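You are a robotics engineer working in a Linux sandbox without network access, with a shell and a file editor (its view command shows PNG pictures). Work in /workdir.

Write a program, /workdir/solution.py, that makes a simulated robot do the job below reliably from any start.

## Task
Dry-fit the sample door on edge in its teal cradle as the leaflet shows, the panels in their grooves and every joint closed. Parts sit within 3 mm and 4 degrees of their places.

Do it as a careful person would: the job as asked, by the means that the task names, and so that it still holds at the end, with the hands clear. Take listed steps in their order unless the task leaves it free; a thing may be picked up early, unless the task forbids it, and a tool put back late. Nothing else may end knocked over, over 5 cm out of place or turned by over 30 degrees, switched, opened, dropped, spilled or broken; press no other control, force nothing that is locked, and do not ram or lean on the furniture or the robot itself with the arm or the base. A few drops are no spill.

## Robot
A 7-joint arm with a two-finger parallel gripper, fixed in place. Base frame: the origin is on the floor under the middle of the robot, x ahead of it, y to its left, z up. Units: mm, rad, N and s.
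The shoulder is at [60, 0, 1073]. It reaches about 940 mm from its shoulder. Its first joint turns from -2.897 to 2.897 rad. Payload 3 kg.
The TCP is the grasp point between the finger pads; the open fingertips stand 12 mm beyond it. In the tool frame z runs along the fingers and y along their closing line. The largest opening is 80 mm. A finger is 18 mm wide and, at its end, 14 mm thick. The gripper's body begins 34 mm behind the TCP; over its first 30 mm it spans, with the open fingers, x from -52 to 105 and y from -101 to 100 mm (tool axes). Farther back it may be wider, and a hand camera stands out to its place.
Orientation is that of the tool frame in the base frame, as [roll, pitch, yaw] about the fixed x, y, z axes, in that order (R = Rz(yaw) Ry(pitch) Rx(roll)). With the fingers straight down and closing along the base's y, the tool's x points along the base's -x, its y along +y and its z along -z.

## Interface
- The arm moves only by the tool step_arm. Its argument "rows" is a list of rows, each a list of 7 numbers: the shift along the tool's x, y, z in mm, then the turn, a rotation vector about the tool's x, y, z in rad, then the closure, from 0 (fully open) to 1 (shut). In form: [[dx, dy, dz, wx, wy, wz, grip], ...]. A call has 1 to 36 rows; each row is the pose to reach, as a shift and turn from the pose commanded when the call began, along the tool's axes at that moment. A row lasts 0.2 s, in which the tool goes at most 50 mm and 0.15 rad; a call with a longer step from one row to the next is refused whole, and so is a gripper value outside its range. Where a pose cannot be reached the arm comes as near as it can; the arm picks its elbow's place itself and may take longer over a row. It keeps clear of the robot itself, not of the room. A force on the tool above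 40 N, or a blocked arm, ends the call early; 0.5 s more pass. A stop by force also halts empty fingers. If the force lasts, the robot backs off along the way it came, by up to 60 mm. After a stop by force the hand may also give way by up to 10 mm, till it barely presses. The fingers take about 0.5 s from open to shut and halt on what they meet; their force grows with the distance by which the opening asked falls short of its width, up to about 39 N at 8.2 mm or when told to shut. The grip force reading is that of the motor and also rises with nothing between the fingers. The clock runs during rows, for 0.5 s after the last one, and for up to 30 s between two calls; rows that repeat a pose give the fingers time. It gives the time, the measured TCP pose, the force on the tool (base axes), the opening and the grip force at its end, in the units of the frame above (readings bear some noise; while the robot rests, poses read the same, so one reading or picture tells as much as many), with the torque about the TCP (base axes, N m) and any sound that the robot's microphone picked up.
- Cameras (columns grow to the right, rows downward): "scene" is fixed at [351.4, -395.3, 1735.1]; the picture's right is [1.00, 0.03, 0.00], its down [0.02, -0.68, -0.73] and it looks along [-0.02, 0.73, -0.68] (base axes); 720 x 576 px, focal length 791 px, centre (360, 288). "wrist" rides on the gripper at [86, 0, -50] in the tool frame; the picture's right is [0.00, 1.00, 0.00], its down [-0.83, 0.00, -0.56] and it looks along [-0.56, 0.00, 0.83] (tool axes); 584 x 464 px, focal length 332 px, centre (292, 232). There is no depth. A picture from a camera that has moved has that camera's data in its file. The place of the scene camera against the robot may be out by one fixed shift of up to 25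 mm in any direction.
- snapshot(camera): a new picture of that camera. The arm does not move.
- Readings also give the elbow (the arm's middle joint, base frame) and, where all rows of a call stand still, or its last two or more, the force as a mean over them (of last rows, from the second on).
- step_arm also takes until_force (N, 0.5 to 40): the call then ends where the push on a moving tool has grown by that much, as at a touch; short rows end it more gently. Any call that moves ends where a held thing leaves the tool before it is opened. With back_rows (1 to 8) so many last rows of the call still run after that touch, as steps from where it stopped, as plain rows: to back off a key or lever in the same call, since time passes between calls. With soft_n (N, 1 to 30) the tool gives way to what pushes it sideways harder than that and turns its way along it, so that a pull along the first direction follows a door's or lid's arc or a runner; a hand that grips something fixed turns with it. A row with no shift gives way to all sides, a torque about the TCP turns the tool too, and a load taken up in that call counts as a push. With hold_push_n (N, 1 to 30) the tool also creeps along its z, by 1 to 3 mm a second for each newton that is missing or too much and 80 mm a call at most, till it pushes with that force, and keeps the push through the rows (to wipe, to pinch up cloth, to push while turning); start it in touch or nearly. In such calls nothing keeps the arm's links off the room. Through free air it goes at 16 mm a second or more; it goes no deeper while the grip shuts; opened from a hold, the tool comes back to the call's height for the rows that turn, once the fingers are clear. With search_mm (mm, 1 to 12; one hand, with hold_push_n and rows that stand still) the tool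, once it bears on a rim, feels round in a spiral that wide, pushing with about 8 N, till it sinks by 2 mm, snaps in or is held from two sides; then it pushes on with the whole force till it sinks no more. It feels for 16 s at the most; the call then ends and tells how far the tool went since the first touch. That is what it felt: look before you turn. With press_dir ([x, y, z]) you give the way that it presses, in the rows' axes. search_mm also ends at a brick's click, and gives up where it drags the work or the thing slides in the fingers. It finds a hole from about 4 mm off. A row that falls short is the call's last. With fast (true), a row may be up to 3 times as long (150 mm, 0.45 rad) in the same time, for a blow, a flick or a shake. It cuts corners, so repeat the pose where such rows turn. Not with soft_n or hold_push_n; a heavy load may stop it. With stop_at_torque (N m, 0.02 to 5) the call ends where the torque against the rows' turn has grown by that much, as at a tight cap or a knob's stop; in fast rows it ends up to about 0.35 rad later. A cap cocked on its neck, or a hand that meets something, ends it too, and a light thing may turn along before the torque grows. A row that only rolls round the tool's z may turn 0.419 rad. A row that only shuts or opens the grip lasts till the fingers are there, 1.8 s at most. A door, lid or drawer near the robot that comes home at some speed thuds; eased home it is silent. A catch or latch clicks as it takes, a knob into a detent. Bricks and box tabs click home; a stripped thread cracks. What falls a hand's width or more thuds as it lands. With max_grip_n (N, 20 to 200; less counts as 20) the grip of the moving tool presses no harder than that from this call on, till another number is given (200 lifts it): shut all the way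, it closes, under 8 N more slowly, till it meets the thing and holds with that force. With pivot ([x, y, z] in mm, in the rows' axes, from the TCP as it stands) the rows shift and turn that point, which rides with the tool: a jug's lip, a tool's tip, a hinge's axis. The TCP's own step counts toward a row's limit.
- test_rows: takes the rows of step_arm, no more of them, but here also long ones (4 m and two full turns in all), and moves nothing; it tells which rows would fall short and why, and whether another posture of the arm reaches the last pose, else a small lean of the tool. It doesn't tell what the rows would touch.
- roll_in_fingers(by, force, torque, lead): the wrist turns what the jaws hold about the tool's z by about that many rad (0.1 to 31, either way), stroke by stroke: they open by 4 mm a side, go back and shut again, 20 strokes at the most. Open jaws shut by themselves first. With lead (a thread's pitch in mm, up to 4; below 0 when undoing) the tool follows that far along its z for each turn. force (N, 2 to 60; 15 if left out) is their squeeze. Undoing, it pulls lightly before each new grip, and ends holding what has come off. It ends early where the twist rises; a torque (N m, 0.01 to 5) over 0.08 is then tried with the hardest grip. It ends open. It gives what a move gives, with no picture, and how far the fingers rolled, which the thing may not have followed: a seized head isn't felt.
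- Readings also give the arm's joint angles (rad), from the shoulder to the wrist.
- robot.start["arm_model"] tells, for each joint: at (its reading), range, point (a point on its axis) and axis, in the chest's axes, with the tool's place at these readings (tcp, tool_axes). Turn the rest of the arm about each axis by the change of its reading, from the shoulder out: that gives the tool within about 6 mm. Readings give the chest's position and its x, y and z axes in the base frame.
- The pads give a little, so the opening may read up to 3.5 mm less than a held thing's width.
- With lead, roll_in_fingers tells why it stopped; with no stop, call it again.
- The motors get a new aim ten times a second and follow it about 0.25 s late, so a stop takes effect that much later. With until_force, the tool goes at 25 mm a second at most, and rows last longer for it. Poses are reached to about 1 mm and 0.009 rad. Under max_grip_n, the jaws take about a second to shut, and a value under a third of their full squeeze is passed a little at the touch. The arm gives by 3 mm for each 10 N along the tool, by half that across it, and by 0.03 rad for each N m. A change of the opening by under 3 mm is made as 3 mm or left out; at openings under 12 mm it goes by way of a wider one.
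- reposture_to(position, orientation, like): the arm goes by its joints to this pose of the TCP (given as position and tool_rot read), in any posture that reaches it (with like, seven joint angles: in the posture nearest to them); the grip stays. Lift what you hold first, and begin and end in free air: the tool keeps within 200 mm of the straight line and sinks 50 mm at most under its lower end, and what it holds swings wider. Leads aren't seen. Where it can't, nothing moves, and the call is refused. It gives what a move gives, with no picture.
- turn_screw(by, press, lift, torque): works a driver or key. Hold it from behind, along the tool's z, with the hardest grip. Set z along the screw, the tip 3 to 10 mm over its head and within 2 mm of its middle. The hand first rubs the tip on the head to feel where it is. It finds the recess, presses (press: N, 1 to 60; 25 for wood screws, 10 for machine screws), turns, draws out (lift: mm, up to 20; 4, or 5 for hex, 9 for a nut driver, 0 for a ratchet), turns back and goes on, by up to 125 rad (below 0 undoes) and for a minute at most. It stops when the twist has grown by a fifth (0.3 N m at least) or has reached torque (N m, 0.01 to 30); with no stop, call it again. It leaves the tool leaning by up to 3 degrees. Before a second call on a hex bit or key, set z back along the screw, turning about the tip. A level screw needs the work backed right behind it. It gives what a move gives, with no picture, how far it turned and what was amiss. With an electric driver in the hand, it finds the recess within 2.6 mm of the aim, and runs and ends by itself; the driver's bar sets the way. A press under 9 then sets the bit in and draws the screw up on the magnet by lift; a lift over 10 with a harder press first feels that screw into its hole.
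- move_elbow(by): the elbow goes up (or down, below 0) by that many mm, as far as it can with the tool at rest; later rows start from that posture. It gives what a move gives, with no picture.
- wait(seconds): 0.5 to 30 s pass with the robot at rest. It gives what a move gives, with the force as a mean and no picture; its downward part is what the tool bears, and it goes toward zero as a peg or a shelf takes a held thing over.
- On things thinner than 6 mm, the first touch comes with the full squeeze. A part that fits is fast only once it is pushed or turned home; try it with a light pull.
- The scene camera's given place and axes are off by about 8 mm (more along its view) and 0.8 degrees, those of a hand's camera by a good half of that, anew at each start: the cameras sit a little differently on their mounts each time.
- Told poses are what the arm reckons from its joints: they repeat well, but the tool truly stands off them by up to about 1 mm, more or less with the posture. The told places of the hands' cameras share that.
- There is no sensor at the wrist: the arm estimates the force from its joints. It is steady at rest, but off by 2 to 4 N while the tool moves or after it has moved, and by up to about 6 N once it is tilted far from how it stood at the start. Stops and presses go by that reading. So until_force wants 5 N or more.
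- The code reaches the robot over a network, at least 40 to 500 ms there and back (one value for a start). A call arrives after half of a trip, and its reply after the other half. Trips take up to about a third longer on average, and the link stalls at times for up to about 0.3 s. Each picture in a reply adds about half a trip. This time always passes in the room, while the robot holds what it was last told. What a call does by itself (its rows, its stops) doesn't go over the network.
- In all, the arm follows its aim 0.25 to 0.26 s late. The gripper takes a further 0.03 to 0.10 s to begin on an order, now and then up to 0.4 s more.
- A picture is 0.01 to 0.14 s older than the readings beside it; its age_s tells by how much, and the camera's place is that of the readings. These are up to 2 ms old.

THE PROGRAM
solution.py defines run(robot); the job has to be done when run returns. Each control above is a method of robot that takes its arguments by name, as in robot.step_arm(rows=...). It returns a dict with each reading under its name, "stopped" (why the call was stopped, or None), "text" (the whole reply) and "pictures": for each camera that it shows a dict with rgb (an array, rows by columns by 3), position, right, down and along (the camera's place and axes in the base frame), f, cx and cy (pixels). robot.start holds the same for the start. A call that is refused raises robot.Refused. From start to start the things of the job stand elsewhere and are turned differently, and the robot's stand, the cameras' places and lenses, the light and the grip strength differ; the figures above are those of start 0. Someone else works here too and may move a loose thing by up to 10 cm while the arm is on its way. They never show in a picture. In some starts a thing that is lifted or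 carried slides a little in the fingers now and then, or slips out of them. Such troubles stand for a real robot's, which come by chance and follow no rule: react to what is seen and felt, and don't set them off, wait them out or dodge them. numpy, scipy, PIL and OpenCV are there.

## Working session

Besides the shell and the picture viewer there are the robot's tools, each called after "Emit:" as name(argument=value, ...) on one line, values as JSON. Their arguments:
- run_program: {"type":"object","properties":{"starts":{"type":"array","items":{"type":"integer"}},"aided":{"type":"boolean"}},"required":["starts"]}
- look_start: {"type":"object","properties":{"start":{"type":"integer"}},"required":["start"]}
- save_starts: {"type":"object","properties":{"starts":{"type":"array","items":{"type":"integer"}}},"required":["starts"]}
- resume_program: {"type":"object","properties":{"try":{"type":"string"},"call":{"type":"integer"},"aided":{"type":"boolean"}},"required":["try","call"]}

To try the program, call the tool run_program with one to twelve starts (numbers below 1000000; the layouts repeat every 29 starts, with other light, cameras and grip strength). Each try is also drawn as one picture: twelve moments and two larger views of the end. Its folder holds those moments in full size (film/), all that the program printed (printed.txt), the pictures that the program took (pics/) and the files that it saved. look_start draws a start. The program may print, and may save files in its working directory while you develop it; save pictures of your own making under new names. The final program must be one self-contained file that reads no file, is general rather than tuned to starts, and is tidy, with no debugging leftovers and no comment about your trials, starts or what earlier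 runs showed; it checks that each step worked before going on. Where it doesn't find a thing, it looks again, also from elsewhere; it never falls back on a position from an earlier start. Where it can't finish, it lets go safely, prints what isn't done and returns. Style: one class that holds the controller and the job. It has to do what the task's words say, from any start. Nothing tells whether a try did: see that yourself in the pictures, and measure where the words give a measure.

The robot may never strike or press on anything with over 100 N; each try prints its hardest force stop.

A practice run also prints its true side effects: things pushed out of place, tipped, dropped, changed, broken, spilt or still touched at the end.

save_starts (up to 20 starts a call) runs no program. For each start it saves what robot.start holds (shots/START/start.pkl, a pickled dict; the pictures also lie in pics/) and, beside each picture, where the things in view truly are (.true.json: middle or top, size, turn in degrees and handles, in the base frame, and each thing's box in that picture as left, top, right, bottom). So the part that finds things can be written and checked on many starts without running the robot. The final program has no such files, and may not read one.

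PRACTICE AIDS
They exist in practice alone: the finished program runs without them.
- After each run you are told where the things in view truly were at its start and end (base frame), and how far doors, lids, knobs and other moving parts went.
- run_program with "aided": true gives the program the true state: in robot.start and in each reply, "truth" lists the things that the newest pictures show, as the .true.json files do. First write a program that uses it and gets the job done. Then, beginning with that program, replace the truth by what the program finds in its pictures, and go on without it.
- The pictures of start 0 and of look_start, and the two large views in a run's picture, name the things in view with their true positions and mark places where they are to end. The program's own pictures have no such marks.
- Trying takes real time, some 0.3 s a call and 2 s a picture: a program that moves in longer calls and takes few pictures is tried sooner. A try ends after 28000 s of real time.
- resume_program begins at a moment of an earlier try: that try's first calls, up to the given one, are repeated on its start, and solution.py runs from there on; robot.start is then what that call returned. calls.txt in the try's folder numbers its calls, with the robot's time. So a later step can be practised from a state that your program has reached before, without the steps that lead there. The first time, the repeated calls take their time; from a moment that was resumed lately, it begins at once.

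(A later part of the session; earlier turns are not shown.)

```bash
cd /workdir/dev; cat p1_geom.py p2_arm.py p3_vis.py
```

```text
"""Dry-fits the sample door in its cradle, in the order of the leaflet.

Poses are 4x4 matrices in mm. The kit frame has its origin on the board under the middle of the
cradle, x along the door (to the right, seen from the robot), y away from the robot and z up.
The frames of the parts lie as the kit frame does when the part stands in the door.
"""
from collections import Counter
from contextlib import suppress
from functools import cache
from itertools import islice, product, takewhile
from types import SimpleNamespace

import cv2
import numpy as np
from scipy.sparse.csgraph import dijkstra
from scipy.spatial import ConvexHull
from scipy.spatial.transform import Rotation


# ---------------------------------------------------------------- poses

def shift(x=0.0, y=0.0, z=0.0):
    pose = np.eye(4)
    pose[:3, 3] = x, y, z
    return pose


def turn(x=0.0, y=0.0, z=0.0):
    """Rotation by a rotation vector given in degrees."""
    pose = np.eye(4)
    pose[:3, :3] = cv2.Rodrigues(np.radians([x, y, z], dtype=float))[0]
    return pose


def from_twist(twist):
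    return shift(*twist[:3]) @ turn(*np.degrees(twist[3:]))


def to_twist(pose):
    return np.r_[pose[:3, 3], Rotation.from_matrix(pose[:3, :3]).as_rotvec()]


def inv(pose):
    return np.linalg.inv(pose)


def apply(pose, points):
    return np.asarray(points, float) @ pose[:3, :3].T + pose[:3, 3]


def apart(a, b):
    """Distance in mm and angle in degrees between two poses."""
    twist = to_twist(inv(a) @ b)
    return np.linalg.norm(twist[:3]), np.degrees(np.linalg.norm(twist[3:]))


# ---------------------------------------------------------------- shapes

def prism(outline, low, high, axis):
    """Corners and edges of an outline drawn out along an axis."""
    n = len(outline)
    corners = np.array([np.insert(np.array(p, float), axis, t) for t in (low, high) for p in outline])
    pairs = [(k + i, k + (i + 1) % n) for k in (0, n) for i in range(n)] + [(i, i + n) for i in range(n)]
    return corners, corners[np.array(pairs)]


def block(x0, x1, y0, y1, z0, z1):
    return prism([(y0, z0), (y1, z0), (y1, z1), (y0, z1)], x0, x1, 0)


def tongue(x0, x1, heights):
    """Corners and edges of a 6 mm plate through these heights; at its tips it is chamfered."""
    rings = np.array([[(x1 - inset, y, z), (x0 + inset, y, z), (x0 + inset, -y, z), (x1 - inset, -y, z)]
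                      for z in heights for inset, y in [(3, 1.8) if abs(z) > 62 else (0, 3)]], float)
    pairs = (rings[[0, -1]], np.roll(rings[[0, -1]], 1, 1)), (rings[:-1], rings[1:])
    return rings.reshape(-1, 3), np.concatenate([np.stack(pair, 2).reshape(-1, 2, 3) for pair in pairs])


def make_shape(prisms, spacing=3.0):
    """Points along the edges for fitting, hull planes for hiding and boxes for keeping clear."""
    points, directions, numbers = [], [], []
    for number, (a, b) in enumerate(np.concatenate([edges for _, edges in prisms])):
        length = np.linalg.norm(b - a)
        n = int(min(length / spacing, 12 + length / (3 * spacing)))
        points += [a + (b - a) * (i + 0.5) / n for i in range(n)]
        directions += [(b - a) / length] * n
        numbers += [number] * n
    bounds = np.array([(corners.min(0), corners.max(0)) for corners, _ in prisms])
    return SimpleNamespace(
        points=np.array(points), directions=np.array(directions), numbers=np.array(numbers),
        corners=[corners for corners, _ in prisms],
        hulls=[np.unique(ConvexHull(corners).equations.round(5), axis=0) for corners, _ in prisms],
        box_poses=np.array([shift(*middle) for middle in bounds.mean(1)]),
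        box_halves=(bounds[:, 1] - bounds[:, 0]) / 2)


def grooved_outline(low_groove, high_groove, mouth):
    """Section (width, thickness) of a stile or rail."""
    plain = [(22.5, -9.5), (22.5, 9.5)]
    grooved = [(22.5, -9.5), (22.5, -mouth), (12.5, -3.3), (12.5, 3.3), (22.5, mouth), (22.5, 9.5)]
    return (grooved if high_groove else plain) + [(-w, -t) for w, t in (grooved if low_groove else plain)]


def stile_shape(groove_up, ends_only=False):
    corners, edges = prism([(t, w) for w, t in grooved_outline(not groove_up, groove_up, 4.45)], -160, 160, 0)
    return make_shape([(corners, edges[edges[:, 0, 0] == edges[:, 1, 0]] if ends_only else edges)], 2.0)


def rail_shape(two_grooves):
    tenons = [tongue(-12.5 if two_grooves else -22.5, 12.5, end * np.array([55, 61.5, 64.5])) for end in (-1, 1)]
    return make_shape([prism(grooved_outline(two_grooves, True, 3.3), -55, 55, 2)] + tenons)


def slots(places, half_length, height):
    return [block(x - half_length, x + half_length, y + side * 3.3, y + side * 18, 0, height)
            for x, y in places for side in (-1, 1)]


def cradle():
    prisms = [block(-185, 185, -45, 45, 0, CRADLE_FLOOR)]
    for end in (-1, 1):
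        prisms.append(prism([(end * 160.6, CRADLE_FLOOR), (end * 178, CRADLE_FLOOR), (end * 178, 90),
                             (end * 166.6, 90), (end * 160.6, 69)], -16, 16, 1))
        for side in (-1, 1):
            prisms.append(prism([(side * 10.2, CRADLE_FLOOR), (side * 24, CRADLE_FLOOR), (side * 24, 34),
                                 (side * 13, 34)], end * 95, end * 160, 0))
    return prisms


def leaflet_shape():
    """The sheet leans back by 30 degrees from its foot."""
    shape = make_shape([prism([(0, 0), (1, 0), (153.5, 264), (152.5, 264)], -210, 210, 0)])
    shape.box_poses, shape.box_halves = np.array([turn(x=-30) @ shift(z=152.5)]), np.array([[210, 0.5, 152.5]])
    return shape


def finger_shape(gap):
    outlines = ([(0, 11), (14, 11), (14, -6), (0, -6)], [(8, -6), (15, -3), (26, -22), (26, -36), (18, -36), (18, -22)])
    return make_shape([prism([(side * (gap / 2 + y), z) for y, z in outline], -9.5, 9.5, 0)
                       for side in (-1, 1) for outline in outlines])


def pad_shape():
    """The straight edges that the hand camera sees of the open fingers' dark pads."""
    right = np.array([[(8.65, 42, 9.5), (8.65, 48, 9.5)], [(8.65, 49.4, -4.6), (8.65, 49.4, 7.5)],
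                      [(-8.65, 42, -5.65), (-8.65, 47.5, -5.65)], [(-7, 48.45, -5.65), (7, 48.45, -5.65)]])
    edges = np.concatenate([right, right * [1, -1, 1]])
    shape = make_shape([(edges.reshape(-1, 3), edges)], 0.6)
    shape.hulls = []
    return shape


CRADLE_FLOOR = 10.0
STILE_TOP = CRADLE_FLOOR + 45
MIDDLE = STILE_TOP + 55
HOLDER_HEIGHT = 11.0
PARTS = {"stile": 2, "rail": 3, "panel": 2}
HALF_SIZES = {"stile": np.array([160, 9.5, 22.5]), "rail": np.array([22.5, 9.5, 55]), "panel": np.array([55.2, 3, 64.5])}
HALF_TURNS = [np.eye(4), turn(z=180), turn(x=180), turn(y=180)]
RAIL_HOLDERS = [(-270, -60), (-360, -60), (-270, 50)]
PANEL_STANDS = [(310, -60), (310, 50)]
BOARD = [block(-440, 440, -160, 160, -12, 0)]
SLOTS = slots(RAIL_HOLDERS, 29.6, HOLDER_HEIGHT) + slots(PANEL_STANDS, 49.3, 33)
SHAPES = {
    "kit": make_shape(BOARD + cradle() + SLOTS),
    "board": make_shape(BOARD),
    "cradle": make_shape(cradle()),
    "slots": make_shape(SLOTS),
    "pads": pad_shape(),
    "table": make_shape([block(-900, 900, -300, 700, -60, -12)]),
    "leaflet": leaflet_shape(),
    "bottom stile": stile_shape(True),
    "top stile": stile_shape(False),
    "stile ends": stile_shape(False, ends_only=True),
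    "end rail": rail_shape(False),
    "mid rail": rail_shape(True),
    "rail": make_shape([block(-22.5, 22.5, -9.5, 9.5, -55, 55), block(-12.5, 12.5, -2.5, 2.5, -64, 64)]),
    "panel": make_shape([tongue(-55.2, 55.2, (-64.5, -61.5, 61.5, 64.5))], 1.0),
}


def body(kind, pose, sigma=None):
    """A thing in the scene; `step` is the step of the leaflet that it fulfils."""
    return SimpleNamespace(kind=kind, pose=pose, sigma=sigma, step=None, nudged=False)


def family(kind):
    return kind.split()[-1]


def upright(part):
    return part.pose[2, 2] > 0.9


def same_poses(kind, pose):
    """The poses in which a part looks the same as in this one."""
    turns = HALF_TURNS[:2] if "stile" in kind else HALF_TURNS[::2] if kind == "end rail" else HALF_TURNS
    return [pose @ half_turn for half_turn in turns]


def top_up(part):
    """Of the poses that look the same, gives a part the one that is most upright."""
    part.pose = max(same_poses(part.kind, part.pose), key=lambda pose: pose[2, 2])


# ---------------------------------------------------------------- kinematics

LEAST_ROOM = 0.1
ELBOW_LIMIT = -30.0     # the arm stops for its own body when the elbow goes farther back


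def arm_model(start):
    model = start["arm_model"]
    chest = shift(*start["chest position"])
    chest[:3, :3] = np.array(start["chest axes"]).T
    tool = shift(*model["tcp"])
    tool[:3, :3] = Rotation.from_matrix(np.array(model["tool_axes"]).T).as_matrix()
    axes = np.array(model["axis"]) @ chest[:3, :3].T
    axes /= np.linalg.norm(axes, axis=1, keepdims=True)
    low, high = np.array(model["range"]).T
    return SimpleNamespace(at=np.array(model["at"]), low=low, high=high, points=apply(chest, model["point"]),
                           axes=axes, cross=np.array([np.cross(np.eye(3), a) for a in axes]), tool=chest @ tool)


def forward(arm, joints):
    """Tool poses, joint points and joint axes for rows of joint angles."""
    chain = np.tile(np.eye(4), (len(joints), 1, 1))
    points, axes = [], []
    for j, cross in enumerate(arm.cross):
        points.append(chain[:, :3, :3] @ arm.points[j] + chain[:, :3, 3])
        axes.append(chain[:, :3, :3] @ arm.axes[j])
        angle = (joints[:, j] - arm.at[j])[:, None, None]
        chain[:, :3, :3] = chain[:, :3, :3] @ (np.eye(3) + np.sin(angle) * cross + (1 - np.cos(angle)) * cross @ cross)
        chain[:, :3, 3] = points[-1] - chain[:, :3, :3] @ arm.points[j]
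    return chain @ arm.tool, np.stack(points, 1), np.stack(axes, 1)


def solve_joints(arm, poses, joints, steps=40, relax=0.3):
    """Damped least squares that also eases away from the joint limits; gives joints and which ones arrived."""
    for step in range(steps):
        tool, points, axes = forward(arm, joints)
        spin = Rotation.from_matrix(poses[..., :3, :3] @ tool[:, :3, :3].transpose(0, 2, 1)).as_rotvec()
        error = np.c_[(poses[..., :3, 3] - tool[:, :3, 3]) / 300, spin][..., None]
        jac_t = np.concatenate([np.cross(axes, tool[:, None, :3, 3] - points) / 300, axes], 2)
        jac = jac_t.transpose(0, 2, 1)
        ease = np.exp((arm.low - joints) / 0.25) - np.exp((joints - arm.high) / 0.25)
        ease[:, 2] -= 0.15 * joints[:, 2]
        ease[:, 4] -= 0.03 * joints[:, 4]
        forwards = np.cross(axes[:, :3], points[:, 3:4] - points[:, :3])[..., 0] / 300
        ease[:, :3] += forwards * np.minimum(np.exp((ELBOW_LIMIT - points[:, 3:4, 0]) / 60), 2)
        ease = ease[..., None] * relax * (step < steps - 8)
        change = (jac_t @ np.linalg.solve(jac @ jac_t + 1e-3 * np.eye(6), error - jac @ ease) + ease)[..., 0]
        change /= np.maximum(1, np.abs(change).max(1, keepdims=True) / 0.4)
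        joints = np.clip(joints + change, arm.low, arm.high)
    return joints, np.linalg.norm(error[..., 0], axis=1) < 0.002


def joint_room(arm, joints):
    """The least distance to a joint limit, the stretched elbow or the robot's body, in rad.

    With the wrist nearly straight its rolling joints swing wide, so they need more room.
    """
    room = np.minimum(joints - arm.low, arm.high - joints)
    room[:, [4, 6]] -= 0.5 * np.exp(-(joints[:, 5:6] / 0.3) ** 2)
    elbow = (forward(arm, joints)[1][:, 2:4, 0] - ELBOW_LIMIT) / 200
    return np.c_[room, joints[:, 3] - 0.45, elbow + [0.1, 0]].min(1)


def postures(arm, pose, near):
    """Elbow-up joint angles that reach the pose, the roomiest and closest to `near` first."""
    reach = pose[:3, 3] - arm.points[0]
    heading = np.arctan2(reach[1], reach[0])
    seeds = [near] + [[heading - 0.8 * swing, 0.5, swing, 1.8, twist, 0.8 - abs(twist) / 4, roll]
                      for swing, twist, roll in product((-1.0, 0.0, 1.0), (0.0, 2.2, -2.2), (-2.6, -0.8, 1.0))]
    joints, arrived = solve_joints(arm, pose, np.array(seeds))
    room = joint_room(arm, joints)
    heights = forward(arm, joints)[1][:, :, 2]
    elbow_up = (heights[:, 3] > (heights[:, 1] + heights[:, 5]) / 2 + 20) & (np.abs(joints[:, 2]) < 1.6)
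    cost = 0.06 * np.abs(joints - near).sum(1) - 3 * np.minimum(room, 0.5) + 0.1 * np.abs(joints[:, 4])
    return [joints[i] for i in np.argsort(cost) if arrived[i] and elbow_up[i] and room[i] > LEAST_ROOM]


# ---------------------------------------------------------------- keeping clear

def boxes(bounds):
    """Poses and half sizes of boxes given as (x0, x1, y0, y1, z0, z1)."""
    bounds = np.array(bounds, float).reshape(-1, 3, 2)
    return np.array([shift(*middle) for middle in bounds.mean(2)]), np.ptp(bounds, axis=2) / 2


def boxes_of(bodies):
    return (np.concatenate([b.pose @ SHAPES[b.kind].box_poses for b in bodies]),
            np.concatenate([SHAPES[b.kind].box_halves for b in bodies]))


def finger_boxes(gap):
    steps = [(0, 14, -6, 11.5), (4, 21, -14, -6), (8, 26, -36, -14)]
    return boxes([(-9, 9, side * (gap / 2 + y0), side * (gap / 2 + y1), z0, z1)
                  for side in (-1, 1) for y0, y1, z0, z1 in steps])


def hand_boxes():
    poses, halves = boxes([(-21, 21, -101, 101, -50, -34), (-26, 26, -101, 101, -70, -50),
                           (-31, 31, -102, 102, -108, -70), (-52, -28, -17, 17, -84, -44),
                           (30, 90, -13, 13, -105, -70), (-65, 65, -65, 65, -230, -108)])
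    return np.concatenate([poses, [shift(91, 0, -66) @ turn(y=-34)]]), np.concatenate([halves, [[14, 14, 14]]])


def clearance(poses, moving, fixed):
    """For each pose of a set of moving boxes, their least gap to the fixed boxes (below 0: overlap)."""
    (own, a), (others, b) = moving, fixed
    relative = inv(others) @ (np.reshape(poses, (-1, 1, 4, 4)) @ own)[:, :, None]
    rot, t = relative[..., :3, :3], relative[..., :3, 3:]
    size, a, b = np.abs(rot), a[:, None, None, :], b[:, :, None]
    faces = np.maximum(np.abs(t[..., 0]) - b[..., 0] - (size * a).sum(-1),
                       np.abs((rot * t).sum(-2)) - a[..., 0, :] - (size * b).sum(-2))
    one, two = [1, 2, 0], [2, 0, 1]
    edges = (np.abs(t[..., two, :] * rot[..., one, :] - t[..., one, :] * rot[..., two, :])
             - b[..., one, :] * size[..., two, :] - b[..., two, :] * size[..., one, :]
             - a[..., one] * size[..., two] - a[..., two] * size[..., one]) / np.sqrt(np.maximum(1 - rot ** 2, 1e-4))
    return np.maximum(faces.max(-1), np.where(size < 0.999, edges, -np.inf).max((-1, -2))).min((1, 2))


def gap_between(bodies, others):
    return clearance(np.eye(4), boxes_of(bodies), boxes_of(others))[0] if bodies and others else np.inf


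def link_clearance(arm, joints, frame, fixed):
    """The same for the forearm and the wrist, whose motor stands out to one side; the boxes are given in `frame`."""
    _, points, axes = forward(arm, joints)
    elbow, wrist = points[:, 3], points[:, 5]
    balls = apply(inv(frame), np.stack([elbow, (elbow + wrist) / 2, wrist, wrist + 60 * axes[:, 5]], 1))
    local = np.einsum("mij,nkj->nkmi", inv(fixed[0])[:, :3], np.dstack([balls, np.ones(balls.shape[:2])]))
    return (np.linalg.norm(np.maximum(np.abs(local) - fixed[1], 0), axis=-1).min(2) - [70, 70, 70, 57]).min(1)

# ---------------------------------------------------------------- pictures

FIXED = [1e-3] * 6
ARM_SIGMA = [0.7, 0.7, 0.7, 0.1, 0.1, 0.1]
MOUNT_SIGMA = [8, 8, 8, 0.45, 0.45, 0.45]
KIT = body("kit", np.eye(4), FIXED)


def make_view(picture, frame, tool=None, gap=80.0, mount=np.eye(4)):
    """A picture with its camera, in the given frame; with the tool's pose, the fingers count as hiding things."""
    told = shift(*picture["position"])
    axes = np.array([picture["right"], picture["down"], picture["along"]]).T
    told[:3, :3] = Rotation.from_matrix(axes).as_matrix()
    told = inv(frame) @ told
    return SimpleNamespace(
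        image=cv2.GaussianBlur(picture["rgb"].astype(np.float32), (0, 0), 0.6), focal=picture["f"],
        centre=np.array([picture["cx"], picture["cy"]]) - 0.5, told=told, error=np.eye(4), mount=mount,
        camera=told @ mount, tool=tool, fingers=None if tool is None else finger_shape(gap), tints=None)


def true_tool(view):
    return view.told @ view.error @ inv(view.told) @ view.tool


def project(view, points):
    local = apply(inv(view.camera), points)
    return local[..., :2] / np.maximum(local[..., 2:], 1.0) * view.focal + view.centre


def in_frame(view, pixels, border=3):
    return ((pixels > border) & (pixels < 2 * view.centre - border)).all(-1)


def sample(image, pixels):
    return cv2.remap(image, pixels.astype(np.float32), None, cv2.INTER_LINEAR, borderMode=cv2.BORDER_REPLICATE)


def hidden(view, points, bodies):
    """Which of the points lie behind a body or a finger."""
    covered = np.zeros(len(points), bool)
    solids = [(SHAPES[b.kind], b.pose, 0.2) for b in bodies]
    if view.fingers:
        solids.append((view.fingers, true_tool(view), -1.5))
    for shape, pose, shrink in solids:
        eye = apply(inv(pose), view.camera[:3, 3])
        rays = (points - view.camera[:3, 3]) @ pose[:3, :3]
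        for planes in shape.hulls:
            slope = planes[:, :3] @ rays.T + 1e-9
            crossing = -(planes[:, :3] @ eye + planes[:, 3] + shrink)[:, None] / slope
            enter = np.where(slope < 0, crossing, 0).max(0)
            covered |= np.maximum(enter, 0) < np.where(slope > 0, crossing, 1).min(0).clip(None, 1)
    return covered


def find_edges(view, thing, bodies, reach):
    """For each visible edge point of a body, the offset in pixels to the likeliest edge in the picture."""
    shape = SHAPES[thing.kind]
    points = apply(thing.pose, shape.points)
    pixels = project(view, points)
    keep = np.flatnonzero(in_frame(view, pixels, reach + 2))
    if thing.kind != "pads":
        keep = keep[~hidden(view, points[keep], bodies)]
    if len(keep) < 5:
        return None
    points, pixels, numbers = points[keep], pixels[keep], shape.numbers[keep]
    along = project(view, points + shape.directions[keep] @ thing.pose[:3, :3].T) - pixels
    normals = along[:, ::-1] * [1, -1] / (np.linalg.norm(along, axis=1, keepdims=True) + 1e-9)
    steps = np.arange(-reach - 1.5, reach + 1.51, 0.5)
    colours = sample(view.image, pixels[:, None] + steps[:, None] * normals[:, None])
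    slopes = (colours[:, 2:] - colours[:, :-2]) / (colours[:, 2:] + colours[:, :-2] + 80).mean(2, keepdims=True)
    same = (numbers[1:] == numbers[:-1])[:, None, None]
    pooled = slopes.copy()
    pooled[1:] += np.where(same, slopes[:-1], slopes[1:])
    pooled[:-1] += np.where(same, slopes[1:], slopes[:-1])
    contrast = np.linalg.norm(pooled - 0.5 * pooled.mean(2, keepdims=True), axis=2)
    left, middle, right = contrast[:, :-2], contrast[:, 1:-1], contrast[:, 2:]
    offsets = steps[2:-2] + 0.25 * (left - right) / np.minimum(left - 2 * middle + right, -1e-9)
    strength = np.where((middle > left) & (middle >= right), middle ** 2 / (middle ** 2 + 0.05 ** 2), 0)
    best = (strength * np.exp(-0.5 * (steps[2:-2] / (0.8 * reach + 0.5)) ** 2)).argmax(1)
    rows = np.arange(len(best))
    return SimpleNamespace(points=points, normals=normals, offsets=np.clip(offsets[rows, best], -reach - 1, reach + 1),
                           strength=strength[rows, best], scale=np.linalg.norm(along, axis=1))


def fit(views, things, others, reaches, settle=False, mounting=False):
    """Moves the things until their edges lie on those of the pictures.

    Each thing carries `sigma`, how far it may shift (mm) and turn (degrees) along its own axes.
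    With `settle` each view's `error` (of the told arm pose) is fitted too, with `mounting` their common `mount`.
    """
    sigma = np.array([t.sigma for t in things] + [ARM_SIGMA if settle else FIXED] * len(views)
                     + [MOUNT_SIGMA if mounting else FIXED], float)
    sigma[:, 3:] = np.radians(sigma[:, 3:])
    prior = 1 / sigma.ravel() ** 2
    anchors = [inv(t.pose) for t in things]
    for reach in reaches:
        rows, matches = [], []
        for k, view in enumerate(views):
            for i, thing in enumerate(things + ([body("pads", true_tool(view))] if mounting else [])):
                found = find_edges(view, thing, things + others, reach)
                if found is None:
                    continue
                local = apply(inv(view.camera), found.points)
                pull = np.c_[found.normals, -(found.normals * local[:, :2]).sum(1) / local[:, 2]]
                pull *= view.focal / local[:, 2:]
                jac = np.zeros((len(pull), len(sigma), 6))
                jac[:, -1] = -np.c_[pull, np.cross(local, pull)]
                if i < len(things):
                    pull = pull @ view.camera[:3, :3].T @ thing.pose[:3, :3]
                    jac[:, i] = np.c_[pull, np.cross(apply(inv(thing.pose), found.points), pull)]
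                    jac[:, len(things) + k] = jac[:, -1]
                rows.append(jac.reshape(len(pull), -1))
                matches.append((found.offsets, found.strength))
        if not rows:
            return
        jac, (offsets, strength) = np.concatenate(rows), np.hstack(matches)
        drift = np.concatenate([to_twist(a @ t.pose) for a, t in zip(anchors, things)]
                               + [to_twist(v.error) * settle for v in views] + [to_twist(views[0].mount) * mounting])
        step = np.zeros(len(prior))
        for scale in np.array([0.6, 0.4, 0.3, 0.25]) * reach:
            weights = 0.1 * strength / (1 + ((offsets - jac @ step) / scale) ** 2) / min(scale, 0.6) ** 2
            step = np.linalg.solve(jac.T * weights @ jac + np.diag(prior), jac.T @ (weights * offsets) - prior * drift)
        changes = [from_twist(twist) for twist in step.reshape(-1, 6)]
        for thing, change in zip(things, changes):
            thing.pose = thing.pose @ change
        for view, change in zip(views, changes[len(things):]):
            if settle or mounting:
                view.error, view.mount = view.error @ change, view.mount @ changes[-1]
                view.camera = view.told @ view.error @ view.mount


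def edge_support(views, thing, others, slack=1.0):
    """The share of a body's visible edges that the pictures confirm, the near ones counting more; and their points."""
    found = list(filter(None, (find_edges(view, thing, [thing] + others, 2.5 * slack) for view in views)))
    if not found:
        return 0.0, 0
    hits = np.concatenate([f.strength * np.exp(-0.5 * (f.offsets / slack) ** 2) for f in found])
    return np.average(hits, weights=np.concatenate([f.scale ** 2 + 1e-6 for f in found])), len(hits)


def plan_view(view, image, plane, xs, ys):
    """The image as seen square on to a plane, and where it is valid."""
    pixels = project(view, apply(plane, np.stack(np.broadcast_arrays(xs, ys[:, None], 0.0), -1)))
    return sample(image, pixels), in_frame(view, pixels)


def find_cradle(view, shoulder, height):
    """Score and rough kit pose of the teal bar that best matches the cradle's base."""
    red, green, blue = np.log(view.image + 8).transpose(2, 0, 1)
    tint = (green + blue) / 2 - red
    tint -= np.clip(np.percentile(tint, 75), -0.1, 0.1)
    teal = np.clip((tint - 0.12) / 0.15, 0, 1) * np.clip((0.25 - np.abs(green - blue)) / 0.1, 0, 1)
    xs, ys = np.arange(-700, 701, 5.0), np.arange(250, 951, 5.0)
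    best = (-1.0, None)
    for angle in range(-180, 0, 3):
        plane = shift(shoulder[0], shoulder[1], height) @ turn(z=angle)
        seen, valid = plan_view(view, teal.astype(np.float32), plane @ shift(z=CRADLE_FLOOR), xs, ys)
        inner, outer = (cv2.boxFilter(seen * valid, -1, size, normalize=False) for size in ((73, 17), (93, 37)))
        score = inner / (73 * 17) - 1.5 * (outer - inner) / (93 * 37 - 73 * 17)
        row, column = np.unravel_index(score.argmax(), score.shape)
        if score[row, column] > best[0]:
            best = (score[row, column], plane @ shift(xs[column], ys[row]))
    return best


def mount_from_pads(views):
    """A first guess of the hand camera's mounting error, from where the open fingers' pads show."""
    grey = np.log(np.mean([view.image.mean(2) for view in views], 0) + 20)
    points = SHAPES["pads"].points[::2]
    inward = np.sign(points[:, 1:2]) * [0, 44.5, 0] + [5, 0, -3] - points
    inward *= 1.3 / np.linalg.norm(inward, axis=1, keepdims=True)
    shifts = np.array(list(product(np.arange(-18, 18.1), np.arange(-18, 18.1), np.arange(-24, 24.1, 2))))
    view = views[0]
    levels = []
    for side in (points - inward, points + inward):
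        local = apply(inv(view.told) @ view.tool, side)[:, None] - shifts
        pixels = local[..., :2] / local[..., 2:] * view.focal + view.centre
        levels.append(np.hstack([sample(grey, part) for part in np.array_split(pixels, 2, 1)]))
    return shift(*shifts[np.tanh(2 * (levels[0] - levels[1])).mean(0).argmax()])
```

```bash
cd /workdir/dev; cat p4_find.py p5_grasp.py
```

```text
# ---------------------------------------------------------------- finding parts

RANDOM = np.random.default_rng(0)
SURE = 0.72             # a fit with this support needs no rivals


def tints(view):
    """Per pixel how much it looks like wood and like a pale tenon, judged against the grey board."""
    if view.tints is None:
        shades = np.log(view.image + 4)
        spots = np.array(list(product(range(-430, 431, 10), range(-150, 151, 10), [0])))
        spots = spots[in_frame(view, project(view, spots))]
        spots = spots[~hidden(view, spots, [KIT])]
        if len(spots) > 20:
            colours = sample(shades, project(view, spots)[None])[0]
            warmth = colours[:, 0] - colours[:, 2]
            shades = shades - np.median(colours[warmth <= np.percentile(warmth, 40)], 0)
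        red, green, blue = shades.transpose(2, 0, 1)
        wood = np.clip((red - blue - 0.12) / 0.15, 0, 1) * np.clip((red - green - 0.03) / 0.08, 0, 1)
        view.tints = np.dstack([wood, 2 * green - red - blue]).astype(np.float32)
    return view.tints


def silhouette(view, solids):
    """1 where the picture shows one of these shapes, each given with its pose and a margin in pixels."""
    mask = np.zeros(view.image.shape[:2], np.float32)
    for shape, pose, margin in solids:
        for corners in shape.corners:
            outline = cv2.convexHull(project(view, apply(pose, corners)).astype(np.int32))
            cv2.polylines(cv2.fillConvexPoly(mask, outline, 1), [outline], True, 1, margin)
    return mask


def plan_maps(views, known, height, xs, ys):
    """Edge direction (two layers) and woodiness at one height, averaged over the views; known parts are left out."""
    total, count = np.zeros((len(ys), len(xs), 3), np.float32), np.full((len(ys), len(xs), 1), 0.3, np.float32)
    for view in views:
        covered = silhouette(view, [(view.fingers, true_tool(view), 15)] + [(SHAPES[b.kind], b.pose, 1) for b in known])
        layers = np.dstack([np.log(view.image + 30), tints(view)[..., 0], 1 - covered])
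        seen, valid = plan_view(view, layers, shift(z=height), xs, ys)
        colour = seen[..., :3] - 0.5 * seen[..., :3].mean(2, keepdims=True)
        gx, gy = (cv2.Sobel(colour, -1, *order) / 4 for order in ((1, 0), (0, 1)))
        energy = (gx * gx + gy * gy).sum(2) + 0.04 ** 2
        weight = (valid * seen[..., 4])[..., None]
        total += weight * np.dstack([(gy * gy - gx * gx).sum(2) / energy, -2 * (gx * gy).sum(2) / energy, seen[..., 3]])
        count += weight
    return cv2.GaussianBlur(total / count, (0, 0), 0.8)


def find_rectangles(views, known, length, width, height, most):
    """Poses (x along the length) of the best wooden rectangles of that size that face up at that height."""
    pixel = 2.0
    xs, ys = np.arange(-600, 541, pixel), np.arange(-280, 301, pixel)
    maps = plan_maps(views, known, height, xs, ys)
    best, angles = np.full(maps.shape[:2], -1.0), np.zeros(maps.shape[:2])
    side = int(np.hypot(length, width) / pixel / 2) + 3
    u, v = np.meshgrid(*[np.arange(-side, side + 1) * pixel] * 2)
    for angle in np.radians(np.arange(0, 180, 450 / length)):
        along, across = np.abs(u * np.cos(angle) + v * np.sin(angle)), np.abs(v * np.cos(angle) - u * np.sin(angle))
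        sides = np.maximum(0, 2 - np.abs(across - width / 2)) * (along < length / 2)
        ends = np.maximum(0, 2 - np.abs(along - length / 2)) * (across < width / 2)
        inside = (along < length / 2 - 3) & (across < width / 2 - 3)
        edges = maps[..., 0] * np.cos(2 * angle) + maps[..., 1] * np.sin(2 * angle)
        score = (cv2.filter2D(edges, -1, 0.7 * sides / sides.sum() - 0.3 * ends / ends.sum())
                 + cv2.filter2D(maps[..., 2], -1, inside / inside.sum()) - 1)
        angles[score > best] = np.degrees(angle)
        best = np.maximum(best, score)
    peaks = np.argwhere((best == cv2.dilate(best, np.ones((9, 9)))) & (best > 0.03))
    peaks = peaks[np.argsort(-best[tuple(peaks.T)])[:most]]
    return [shift(xs[column], ys[row], height) @ turn(z=angles[row, column]) for row, column in peaks]


def stray_wood(view, known):
    """Per pixel 1 for wood on the board that no known body accounts for, -1 where no part is, 0 where that can't be told."""
    board, cradle, holders = (silhouette(view, [(SHAPES[kind], np.eye(4), 3)]) for kind in ("board", "cradle", "slots"))
    covered = silhouette(view, [(view.fingers, true_tool(view), 15)] + [(SHAPES[b.kind], b.pose, 3) for b in known])
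    wood = tints(view)[..., 0]
    signs = wood * np.maximum(cv2.erode(board, np.ones((13, 13))), cradle) - (1 - wood) * (1 - cradle)
    return cv2.GaussianBlur(signs * (1 - covered) * (1 - holders), (0, 0), 1.5)


def stray_poses(views, kind, known, groups=16, size=200):
    """Rough poses in which a part would cover the stray wood in all views; each group of random guesses breeds one."""
    half = HALF_SIZES[family(kind)]
    cells = half * list(product(*[np.linspace(-1, 1, 2 * n + 1)[1::2] for n in np.ceil(np.sqrt(half / 2)).astype(int)]))
    maps = [stray_wood(view, known) for view in views]

    def cover(points):
        for view, signs in zip(views, maps):
            pixels = project(view, points)
            yield sample(signs, pixels) * in_frame(view, pixels)

    places = RANDOM.uniform([-460, -180, 0], [460, 180, 130], (300, 300, 3))
    places = RANDOM.permutation(places.reshape(-1, 3)[np.argsort(sum(cover(places)), None)[-groups * size:]])
    axes = Rotation.random(len(places), RANDOM).as_matrix()
    for spread in np.geomspace(25, 1.5, 20):
        noise = RANDOM.normal(size=(len(places), 6)) * spread * RANDOM.random((len(places), 1))
        places = places + noise[:, :3] / 2
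        axes = axes @ Rotation.from_rotvec(noise[:, 3:] / np.sqrt(half @ half - half ** 2)).as_matrix()
        merit = -2 * places[:, 2] - 40 * np.maximum(0, np.abs(axes[:, 2]) @ half - places[:, 2] - 4)
        for view, covered in zip(views, cover(places[:, None] + cells @ axes.transpose(0, 2, 1))):
            rays = view.camera[:3, 3] - places
            area = np.abs((rays[:, None] @ axes)[:, 0]) @ (half.prod() / half) / np.linalg.norm(rays, axis=1)
            merit += area * covered.mean(1)
        best = np.argsort(-merit.reshape(groups, size))[:, :size // 10] + size * np.arange(groups)[:, None]
        places, axes = places[np.tile(best, 10).ravel()], axes[np.tile(best, 10).ravel()]
    return [np.r_[np.c_[rot, place], [[0, 0, 0, 1]]] for rot, place in zip(axes[::size], places[::size])]


def best_fit(views, kind, guesses, others, sigma, reaches=(6, 4, 3, 2, 1.5)):
    """The best supported of the fits from several first guesses, as a body with its `support`."""
    things = [body(kind, guess, sigma) for guess in guesses]
    for thing in things:
        fit(views, [thing], others, reaches)
        share, thing.count = edge_support(views, thing, others)
        thing.support = share * min(1.0, thing.count / (25 * len(views)))
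    return max(things, key=lambda thing: thing.support)


def likeliest(views, kind, guesses, others, slack, most):
    """The few guesses that the pictures support best as they are."""
    shares = [edge_support(views, body(kind, guess), others, slack)[0] for guess in guesses]
    return [guesses[i] for i in np.argsort(shares)[::-1][:most]]


def fit_in_hand(view, part, grasp, others):
    """Fits a held part. Unless the grasp is firm it settles a little, and may have swung or slid between the pads."""
    if grasp.firm:
        return best_fit([view], part.kind, [part.pose], others, [0.4, 0.7, 0.4, 0.5, 1, 0.5], (5, 3, 2, 1.5))
    closing = np.abs(grasp.settled[:3, 1]).round()
    sigma, reaches = np.r_[3 - 2.3 * closing, 0.7 + 3.3 * closing], (14, 10, 7, 5, 3, 2, 1.5)
    found = best_fit([view], part.kind, [part.pose], others, sigma, reaches)
    guesses = [part.pose @ grasp.settled @ turn(y=angle) @ inv(grasp.settled) for angle in (-5, 5)]
    swung = best_fit([view], part.kind, guesses, others, sigma, reaches)
    found = swung if swung.support > found.support + 0.05 else found
    if found.support > 0.55:
        return found
    short, long = np.eye(3)[np.argsort(HALF_SIZES[family(part.kind)] * (1 - closing))[1:]]
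    guesses = [part.pose @ shift(*a * short + b * long) for a, b in product(range(-16, 17, 4), range(-24, 25, 8))]
    slid = best_fit([view], part.kind, likeliest([view], part.kind, guesses, [], 4, 8), others, sigma, reaches)
    return slid if slid.support > found.support + 0.2 else found


def fit_in_door(view, part, others, sure):
    """Fits a part of the door; unless it sits home with a support of `sure`, it may be caught on its way down or lean."""
    near = (4, 3, 2, 1.5)
    play, guesses = 2, [part.pose @ shift(x) for x in (0, -5, 5)]
    if part.kind == "bottom stile":
        play, guesses = 0.2, [shift(-part.pose[0, 3]) @ part.pose]
    if part.kind == "top stile":
        guesses = likeliest([view], "stile ends", [shift(x - part.pose[0, 3]) @ part.pose for x in np.arange(-147, 148, 1.5)], others, 1, 4)
    seated = best_fit([view], part.kind, guesses, others, [play, 0.5, 0.2, 0.2, 0.1, 0.3], near)
    if seated.count < 20:
        seated.pose, seated.support = part.pose, woodiness(view, part)
        return seated
    if seated.support > sure:
        return seated
    caught = [seated.pose @ shift(z=z) @ turn(y=tilt) for z, tilt in ((9, 0), (4.5, 1.7), (4.5, -1.7), (9, 3.2), (9, -3.2))]
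    leaning = [shift(z=STILE_TOP) @ turn(x=lean) @ shift(z=-STILE_TOP) @ part.pose for lean in (-8, -6, -3.5, 3.5, 6, 8)]
    astray = best_fit([view], part.kind, caught + leaning, others, [play, 1, 3, 1.5, 1.5, 0.5], near)
    return astray if astray.support > seated.support + 0.18 else seated


def shade(view, thing, others, xs, ys, zs):
    """Mean log colour over a grid of points on a body, or None where most of them can't be seen."""
    points = apply(thing.pose, list(product(xs, ys, zs)))
    pixels = project(view, points)
    seen = in_frame(view, pixels) & ~hidden(view, points, [thing] + others)
    return np.log(sample(view.image, pixels[seen][None])[0] + 10).mean(0) if seen.mean() > 0.5 else None


def woodiness(view, panel):
    """How much of a panel's face shows as wood."""
    points = apply(panel.pose, list(product(range(-30, 31, 10), [0], range(-40, 41, 10))))
    return sample(tints(view)[..., 0], project(view, points)[None]).mean()


def groove_signs(views, rail, others):
    """For both sides of a rail, how much its tenons' corners differ from their middles: they are cut away at a groove."""
    signs = {-1: [], 1: []}
    for view, side, end in product(views, (-1, 1), (-1, 1)):
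        eye = apply(inv(rail.pose), view.camera[:3, 3])
        if abs(eye[1]) > 0.5 * np.linalg.norm(eye):
            corner, middle = (shade(view, rail, others, side * np.array(xs), [2.9 * np.sign(eye[1])],
                                    end * np.array([58, 59.5, 61])) for xs in ((16, 18, 20), (3, 6, 9)))
            if corner is not None and middle is not None:
                signs[side].append(np.linalg.norm(corner - middle - 0.7 * (corner - middle).mean()))
    return [np.median(signs[side]) if signs[side] else 0.1 for side in (-1, 1)]


def name_rails(views, rails, known):
    """Tells the mid rail from the end rails and turns each end rail's frame towards its groove."""
    signs = [groove_signs(views, rail, known + [r for r in rails if r is not rail]) for rail in rails]
    both = [min(pair) for pair in signs]
    mid_known = any(b.kind == "mid rail" for b in known)
    ends_known = sum(b.kind == "end rail" for b in known)
    for rail, (left, right), sign in zip(rails, signs, both):
        is_mid = not mid_known and sign == max(both) and (sign > 0.12 or len(rails) + ends_known == 3)
        rail.kind = "mid rail" if is_mid else "end rail"
        if left > right:
            rail.pose = rail.pose @ turn(z=180)


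def rename_rail(view, rail, others):
    """Corrects a rail's kind and facing where a close picture of its tenons leaves no doubt."""
    left, right = groove_signs([view], rail, others)
    if min(left, right) > 0.2:
        rail.kind = "mid rail"
    elif min(left, right) < 0.06 and max(left, right) > 0.12:
        rail.kind, rail.pose = "end rail", rail.pose @ turn(z=180 * (left > right))


def name_stiles(views, stiles, known):
    """Turns each stile's groove, which shows as a dark line, the right way; if it points up, that is the bottom stile."""
    for stile in stiles:
        others, darkness = known + [other for other in stiles if other is not stile], []
        for z in (22.6, -22.6):
            pairs = [[shade(view, stile, others, range(-140, 141, 20), ys, [z]) for ys in ((-7, 7), (-1, 1))] for view in views]
            steps = [np.abs(lips - groove).mean() for lips, groove in pairs if lips is not None and groove is not None]
            darkness.append(np.mean(steps) if steps else 0.1)
        if darkness[0] > darkness[1]:
            stile.pose = stile.pose @ turn(x=180)
    if stiles and not any(b.kind == "bottom stile" for b in known):
        stile = min(stiles, key=lambda stile: stile.pose[2, 2])
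        if stile.pose[2, 2] < -0.5 or sum("stile" in b.kind for b in known + stiles) == 2:
            stile.kind, stile.pose = "bottom stile", stile.pose @ turn(x=180)


def find_leaflet(views, others):
    guesses = [shift(x, y, -11) @ turn(z=yaw) for x, y, yaw in product(range(-48, 49, 16), (164, 182), (-2, 3))]
    return best_fit(views, "leaflet", guesses, others, [10, 8, 0.1, 0.05, 0.05, 3])


def has_space(thing, others):
    """Whether a part could lie like this; as grooves aren't cut out of the boxes, some overlap is allowed."""
    return all(gap_between([thing], [other]) > (-6 if other is KIT else -4 if other.kind == thing.kind == "panel" else -12)
               for other in others)


def find_parts(views, known, last_seen, least, anywhere=False):
    """The parts that the views show with at least this support, besides the known ones; they have yet to be named."""
    found, doubtful, wide = [], [], (12, 9, 6, 4, 3, 2, 1.5)

    def wanted(kind):
        return sum(family(b.kind) == family(kind) for b in known + found) < PARTS[family(kind)]

    def accept(thing):
        if wanted(thing.kind) and has_space(thing, [KIT] + known + found):
            found.append(thing)

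    def collect(kind, candidates, sigma, reaches=(6, 4, 3, 2, 1.5)):
        for guesses in takewhile(lambda _: wanted(kind), candidates() if wanted(kind) else []):
            thing = best_fit(views, kind, guesses, [KIT] + known + found, sigma, reaches)
            (accept if thing.support > SURE else doubtful.append)(thing)

    def stiles_on_edge():
        return [[top @ shift(0, dy, dz - 22.5) for dy in (0, -6, 6) for dz in (0, -12, 10)]
                for top in find_rectangles(views, known, 320, 19, 45, 4) + find_rectangles(views, known, 320, 19, 33, 3)]

    def stiles_lying():
        return [[top @ shift(z=dz - 9.5) @ turn(x=90 * side + roll) for side in (-1, 1) for dz, roll in ((0, 0), (6, 15), (6, -15))]
                for top in find_rectangles(views, known, 320, 45, 19, 3)]

    def rails_lying():
        poses = [(0, 0, 0), (12, 0, 0), (-6, 0, 0), (0, 10, 0), (0, -10, 0), (-2, 0, 15), (-2, 0, -15)]
        return [[top @ shift(z=dz - 9.5) @ turn(z=90) @ turn(x=90) @ turn(x=pitch, z=roll) for dz, pitch, roll in poses]
                for top in find_rectangles(views, known, 110, 45, 19, 8)]

    def in_slots(slots, height):
        return lambda: [[shift(x + dx, y, height) for dx in (0, -8, 8, -24, 24)] for x, y in slots]

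    def in_groove(kind, height, span):
        guesses = [shift(x, 0, height) for x in range(-span, span + 1, 4)]
        return lambda: [likeliest(views, kind, guesses, known + found, 2, 3)]

    def astray(kind, axis, *changes):
        """The outline says little about a part's turn around this axis, so the best rough fit is tried all round it."""
        guesses = [pose @ change for pose in stray_poses(views, kind, known + found) for change in (np.eye(4), *changes)]
        rough = best_fit(views, kind, guesses, [KIT] + known + found, [10] * 6, wide).pose
        return [[rough @ turn(*np.eye(3)[axis] * angle) for angle in range(0, 360, 18)]]

    for part in last_seen:
        kind = {"stile": "top stile"}.get(family(part.kind), family(part.kind))
        collect(kind, lambda: [[part.pose @ turn(x=180 * (part.kind == "bottom stile"))]], [6, 6, 6, 4, 4, 4])
    collect("panel", in_slots(PANEL_STANDS, 64.5), [6, 1, 1, 2, 1, 1])
    collect("top stile", stiles_on_edge, [8, 6, 6, 4, 2, 2])
    collect("top stile", stiles_lying, [8, 6, 6, 8, 2, 2])
    collect("rail", rails_lying, [8, 8, 8, 6, 6, 8])
    collect("rail", in_slots(RAIL_HOLDERS, HOLDER_HEIGHT + 55), [6, 1, 1, 2, 2, 2])
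    for kind, height, span in [("top stile", STILE_TOP - 22.5, 0), ("top stile", MIDDLE + 77.5, 140),
                               *[("rail", MIDDLE, 136)] * 3, *[("panel", MIDDLE, 104)] * 2]:
        collect(kind, in_groove(kind, height, span), [3, 2, 1, 3, 1, 1])
    if anywhere:
        for kind, *turns in [("top stile", 0, shift(20), shift(-20)), ("panel", 1, turn(y=90)), ("rail", 2, turn(z=90))]:
            collect(kind, lambda: astray(kind, *turns), [10] * 6, wide)
    for thing in sorted(doubtful, key=lambda thing: -thing.support):
        if thing.support > (least if (np.abs(thing.pose[:2, 3]) < [440, 170]).all() else max(least, 0.55)):
            accept(thing)
    return found


def refine(views, found, known):
    """Fits the parts again now that it is known what hides them; a stile's place along its length shows only at its ends."""
    for part in found:
        others, guesses = [KIT] + known + [other for other in found if other is not part], [part.pose]
        if "stile" in part.kind:
            guesses = likeliest(views, "stile ends", [part.pose @ shift(x) for x in np.arange(-30, 31, 1.5)], others, 1, 1)
        part.pose = best_fit(views, part.kind, guesses, others, [3] * 6, (3, 2, 1.5)).pose


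def name_parts(views, found, known):
    for name, kind in ((name_stiles, "top stile"), (name_rails, "rail")):
        name(views, [b for b in found if b.kind == kind], [KIT] + known + [b for b in found if b.kind != kind])
    for part in found:
        top_up(part)

# ---------------------------------------------------------------- grasps

HAND = hand_boxes()
HOVER = 70.0            # from how far off a part is measured before it is gripped
FINGERTIP = 11.5        # how far the fingers reach beyond the TCP


def option(cost, pose, settled, width, opening, firm=False):
    """A way to hold a part: the tool's pose in the part's frame as it comes, and once the pads have squared the part.

    In a firm grasp the part hangs below the fingers and keeps its place in them.
    """
    return SimpleNamespace(cost=cost, pose=pose, settled=settled, width=width, opening=opening, firm=firm)


def points_down(tool):
    return tool[..., 2, 2] < -0.3


def top_grasps(part):
    """Grasps over the top edge of a part, across its thickness."""
    _, half, top = HALF_SIZES[family(part.kind)]
    if "stile" in part.kind:
        places, depths, rolls = (0, -30, 30, -60, 60), (18, 13, 9, 6), (0, -3, 3, -5.5, 5.5, -8, 8, -13, 13)
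    else:
        places, depths, rolls = (0,), (24 if part.kind == "panel" else 18, 14), (0,)
    options = []
    for x, depth, roll, heading, tilt in product(places, depths, rolls, (0, 180), (0, -12, 12, -24, 24)):
        poses = (shift(x, 0, top - depth) @ turn(z=heading) @ turn(x=r) @ turn(y=tilt) @ turn(x=180) for r in (roll, 0))
        cost = (x / 21) ** 2 + abs(roll) / 4 + abs(tilt) / 8 + (depths[0] - depth) / 12 + (depth < 8) / 2 + 4 * (abs(roll) > 10)
        options.append(option(cost, *poses, 2 * half, 2 * half + 22, firm=True))
    return options


def upper_sides(part):
    """For each long side that faces up, two frames with y into it and z along it, and the part's half sizes in them."""
    lengthwise = turn(y=90 * ("stile" in part.kind))
    frames = [lengthwise @ turn(z=side) @ turn(y=end) for side, end in product((0, 90, 180, 270), (0, 180))]
    return [(frame, np.abs(frame[:3, :3]).T @ HALF_SIZES[family(part.kind)])
            for frame in frames if (part.pose @ frame)[2, 1] < -0.3]


def side_grasps(part, places, leans, rolls=(0,)):
    """Grasps over a long side of a lying rail or stile; `lean` is the fingers' angle to its length, 90 being square."""
    options = []
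    for frame, (across, high, _) in upper_sides(part):
        depths = (5.5, 3, 0.5) if high < 10 else (16, 10, 5)
        for (i, place), (j, lean), (k, depth), roll in product(*map(enumerate, (places, leans, depths)), rolls):
            poses = [frame @ shift(0, depth - high, place) @ turn(z=r) @ turn(x=lean) @ turn(z=-90) @ turn(x=180) for r in (roll, 0)]
            options += [option(0.5 * i + 0.5 * j + 0.83 * k + abs(roll) / 4 + n, *poses, 2 * across, 2 * across + room)
                        for n, room in enumerate((27, 15, 8)) if room > 5 + abs(roll) / 3]
    return options


def moving_grasps(part):
    """All grasps by which a stile or rail can be moved elsewhere as it is."""
    if upright(part):
        return top_grasps(part)
    return side_grasps(part, (0, 15, -15, 30, -30, 40, -40, 48, -48), (90, 75, 105, 60, 120, 50), (0, -6, 6, -12, 12))


def easy_grasps(part):
    """A few grasps of a lying part that leave the fingers plenty of room."""
    return [grasp for grasp in side_grasps(part, (0, 35, -35), (90, 60, 120)) if grasp.opening > grasp.width + 20]


def scoops():
    """Grasps of a leaning panel's edge or corner. The hand may come in steeper than the panel, which then swings into line."""
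    anchors = [(x, 64.5, 0) for x in (0, -35, 35)] + [(side * 55, z, side * tilt) for side in (-1, 1)
                                                      for z, tilt in ((64.5, 45), (64.5, 32), (64.5, 55), (42, 55), (20, 55))]
    options = []
    for flip, (x, z, tilt), skew, side, reach in product(HALF_TURNS, anchors, (0, 15, 28, 38, 47, 55, 62), (-1, 1), (20, 14, 7)):
        edge = flip @ shift(x, 0, z) @ turn(y=tilt) @ turn(x=180)
        depth = reach + 6 * bool(tilt)
        span = (depth * np.sin(np.radians(skew)) + 6) / np.cos(np.radians(skew))
        pose = edge @ shift(y=-3 * side) @ turn(x=skew * side) @ shift(0, side * span / 2, depth - FINGERTIP)
        cost = skew / 15 + (20 - reach) ** 2 / 36 + abs(x) / 70 + abs(tilt) / 60 + (64.5 - z) / 30
        options.append(option(cost, pose, edge @ shift(z=depth - FINGERTIP), 6.0, span + 16))
    return options


def end_grasps(part):
    """Grasps near the ends of a stile, by which it can be pulled but not lifted."""
    return side_grasps(part, (120, -120, 143, -143, 90, -90), (90, 65, 115, 45, 135)) if "stile" in part.kind else []


def fingertip_presses(part):
    """Ways to put both fingertips on the upper side of a rail or stile; wide apart and in the middle they steer it best."""
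    options = []
    for frame, (_, high, length) in upper_sides(part):
        ends = (length - 30, 30 - length)
        spreads = [(56, 0, 0), *product([22], ends, [0]), *product([12], (0, *ends), (-45, 45, 90))]
        for (opening, place, yaw), lean in product(spreads, (0, 10, -10, 20, -20, 35, -35, 48, -48)):
            pose = (frame @ shift(0, -high, place) @ turn(y=yaw) @ turn(z=lean) @ turn(x=-90)
                    @ shift(-9 * np.sign(lean), 0, -FINGERTIP))
            options.append(option(abs(lean) / 30 - opening / 15 + abs(place) / length, pose, pose, 0.0, opening))
    return options


def drag_moves(part):
    """Rows of motions by which a part could be dragged, the shortest first: across and round, then along its length."""
    for frame, (_, _, length) in upper_sides(part)[:1]:
        middle = shift(*part.pose[:3, 3]) @ turn(z=np.degrees(np.arctan2(*(part.pose @ frame)[1::-1, 2])))
        lengths = [d for d in range(-250, 251, 25) if abs(d) < 1.7 * length]
        moves = product(lengths, (0, 18, -18, 35, -35, 60, -60), np.array([0, 1, -1, 2, -2]) * 1650 / length)
        for along, across, yaw in sorted(moves, key=lambda move: np.hypot(*move[:2]) + abs(move[2]) * length / 55):
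            yield np.array([middle @ shift(along * max(t - 1, 0), across * min(t, 1)) @ turn(z=yaw * min(t, 1)) @ inv(middle)
                            for t in np.linspace(0, 2, 13)])


def hand_is_clear(poses, opening, obstacles, margin=1.0):
    """For each tool pose, whether fingers and hand keep clear of the obstacles."""
    poses = np.reshape(poses, (-1, 4, 4))
    near = np.linalg.norm(obstacles[0][:, :3, 3] - poses[:, :3, 3].mean(0), axis=1) - np.linalg.norm(obstacles[1], axis=1)
    near = near < 250 + np.linalg.norm(np.ptp(poses[:, :3, 3], axis=0))
    obstacles = obstacles[0][near], obstacles[1][near]
    if not near.any():
        return np.ones(len(poses), bool)
    return (clearance(poses, finger_boxes(opening), obstacles) > margin) & (clearance(poses, HAND, obstacles) > margin + 3)


def way_out(tool, opening, obstacles, part):
    """The direction in which the open hand can leave a part: straight up or else backwards; None if it has no room.

    With the part in its fingers it always goes straight up.
    """
    def is_clear(way, things):
        return hand_is_clear([shift(*way * d) @ tool for d in (0, 12, 24, 35, HOVER)], opening, things).all()

    up, back = np.array([0, 0, 1.0]), -tool[:3, 2]
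    if not (hand_is_clear(tool, opening, obstacles)[0] and is_clear(up, obstacles)):
        return None
    if back[2] > 0.6 and (part is None or is_clear(up, part)):
        return up
    return back if is_clear(back, obstacles) and (part is None or is_clear(back, part)) else None
```

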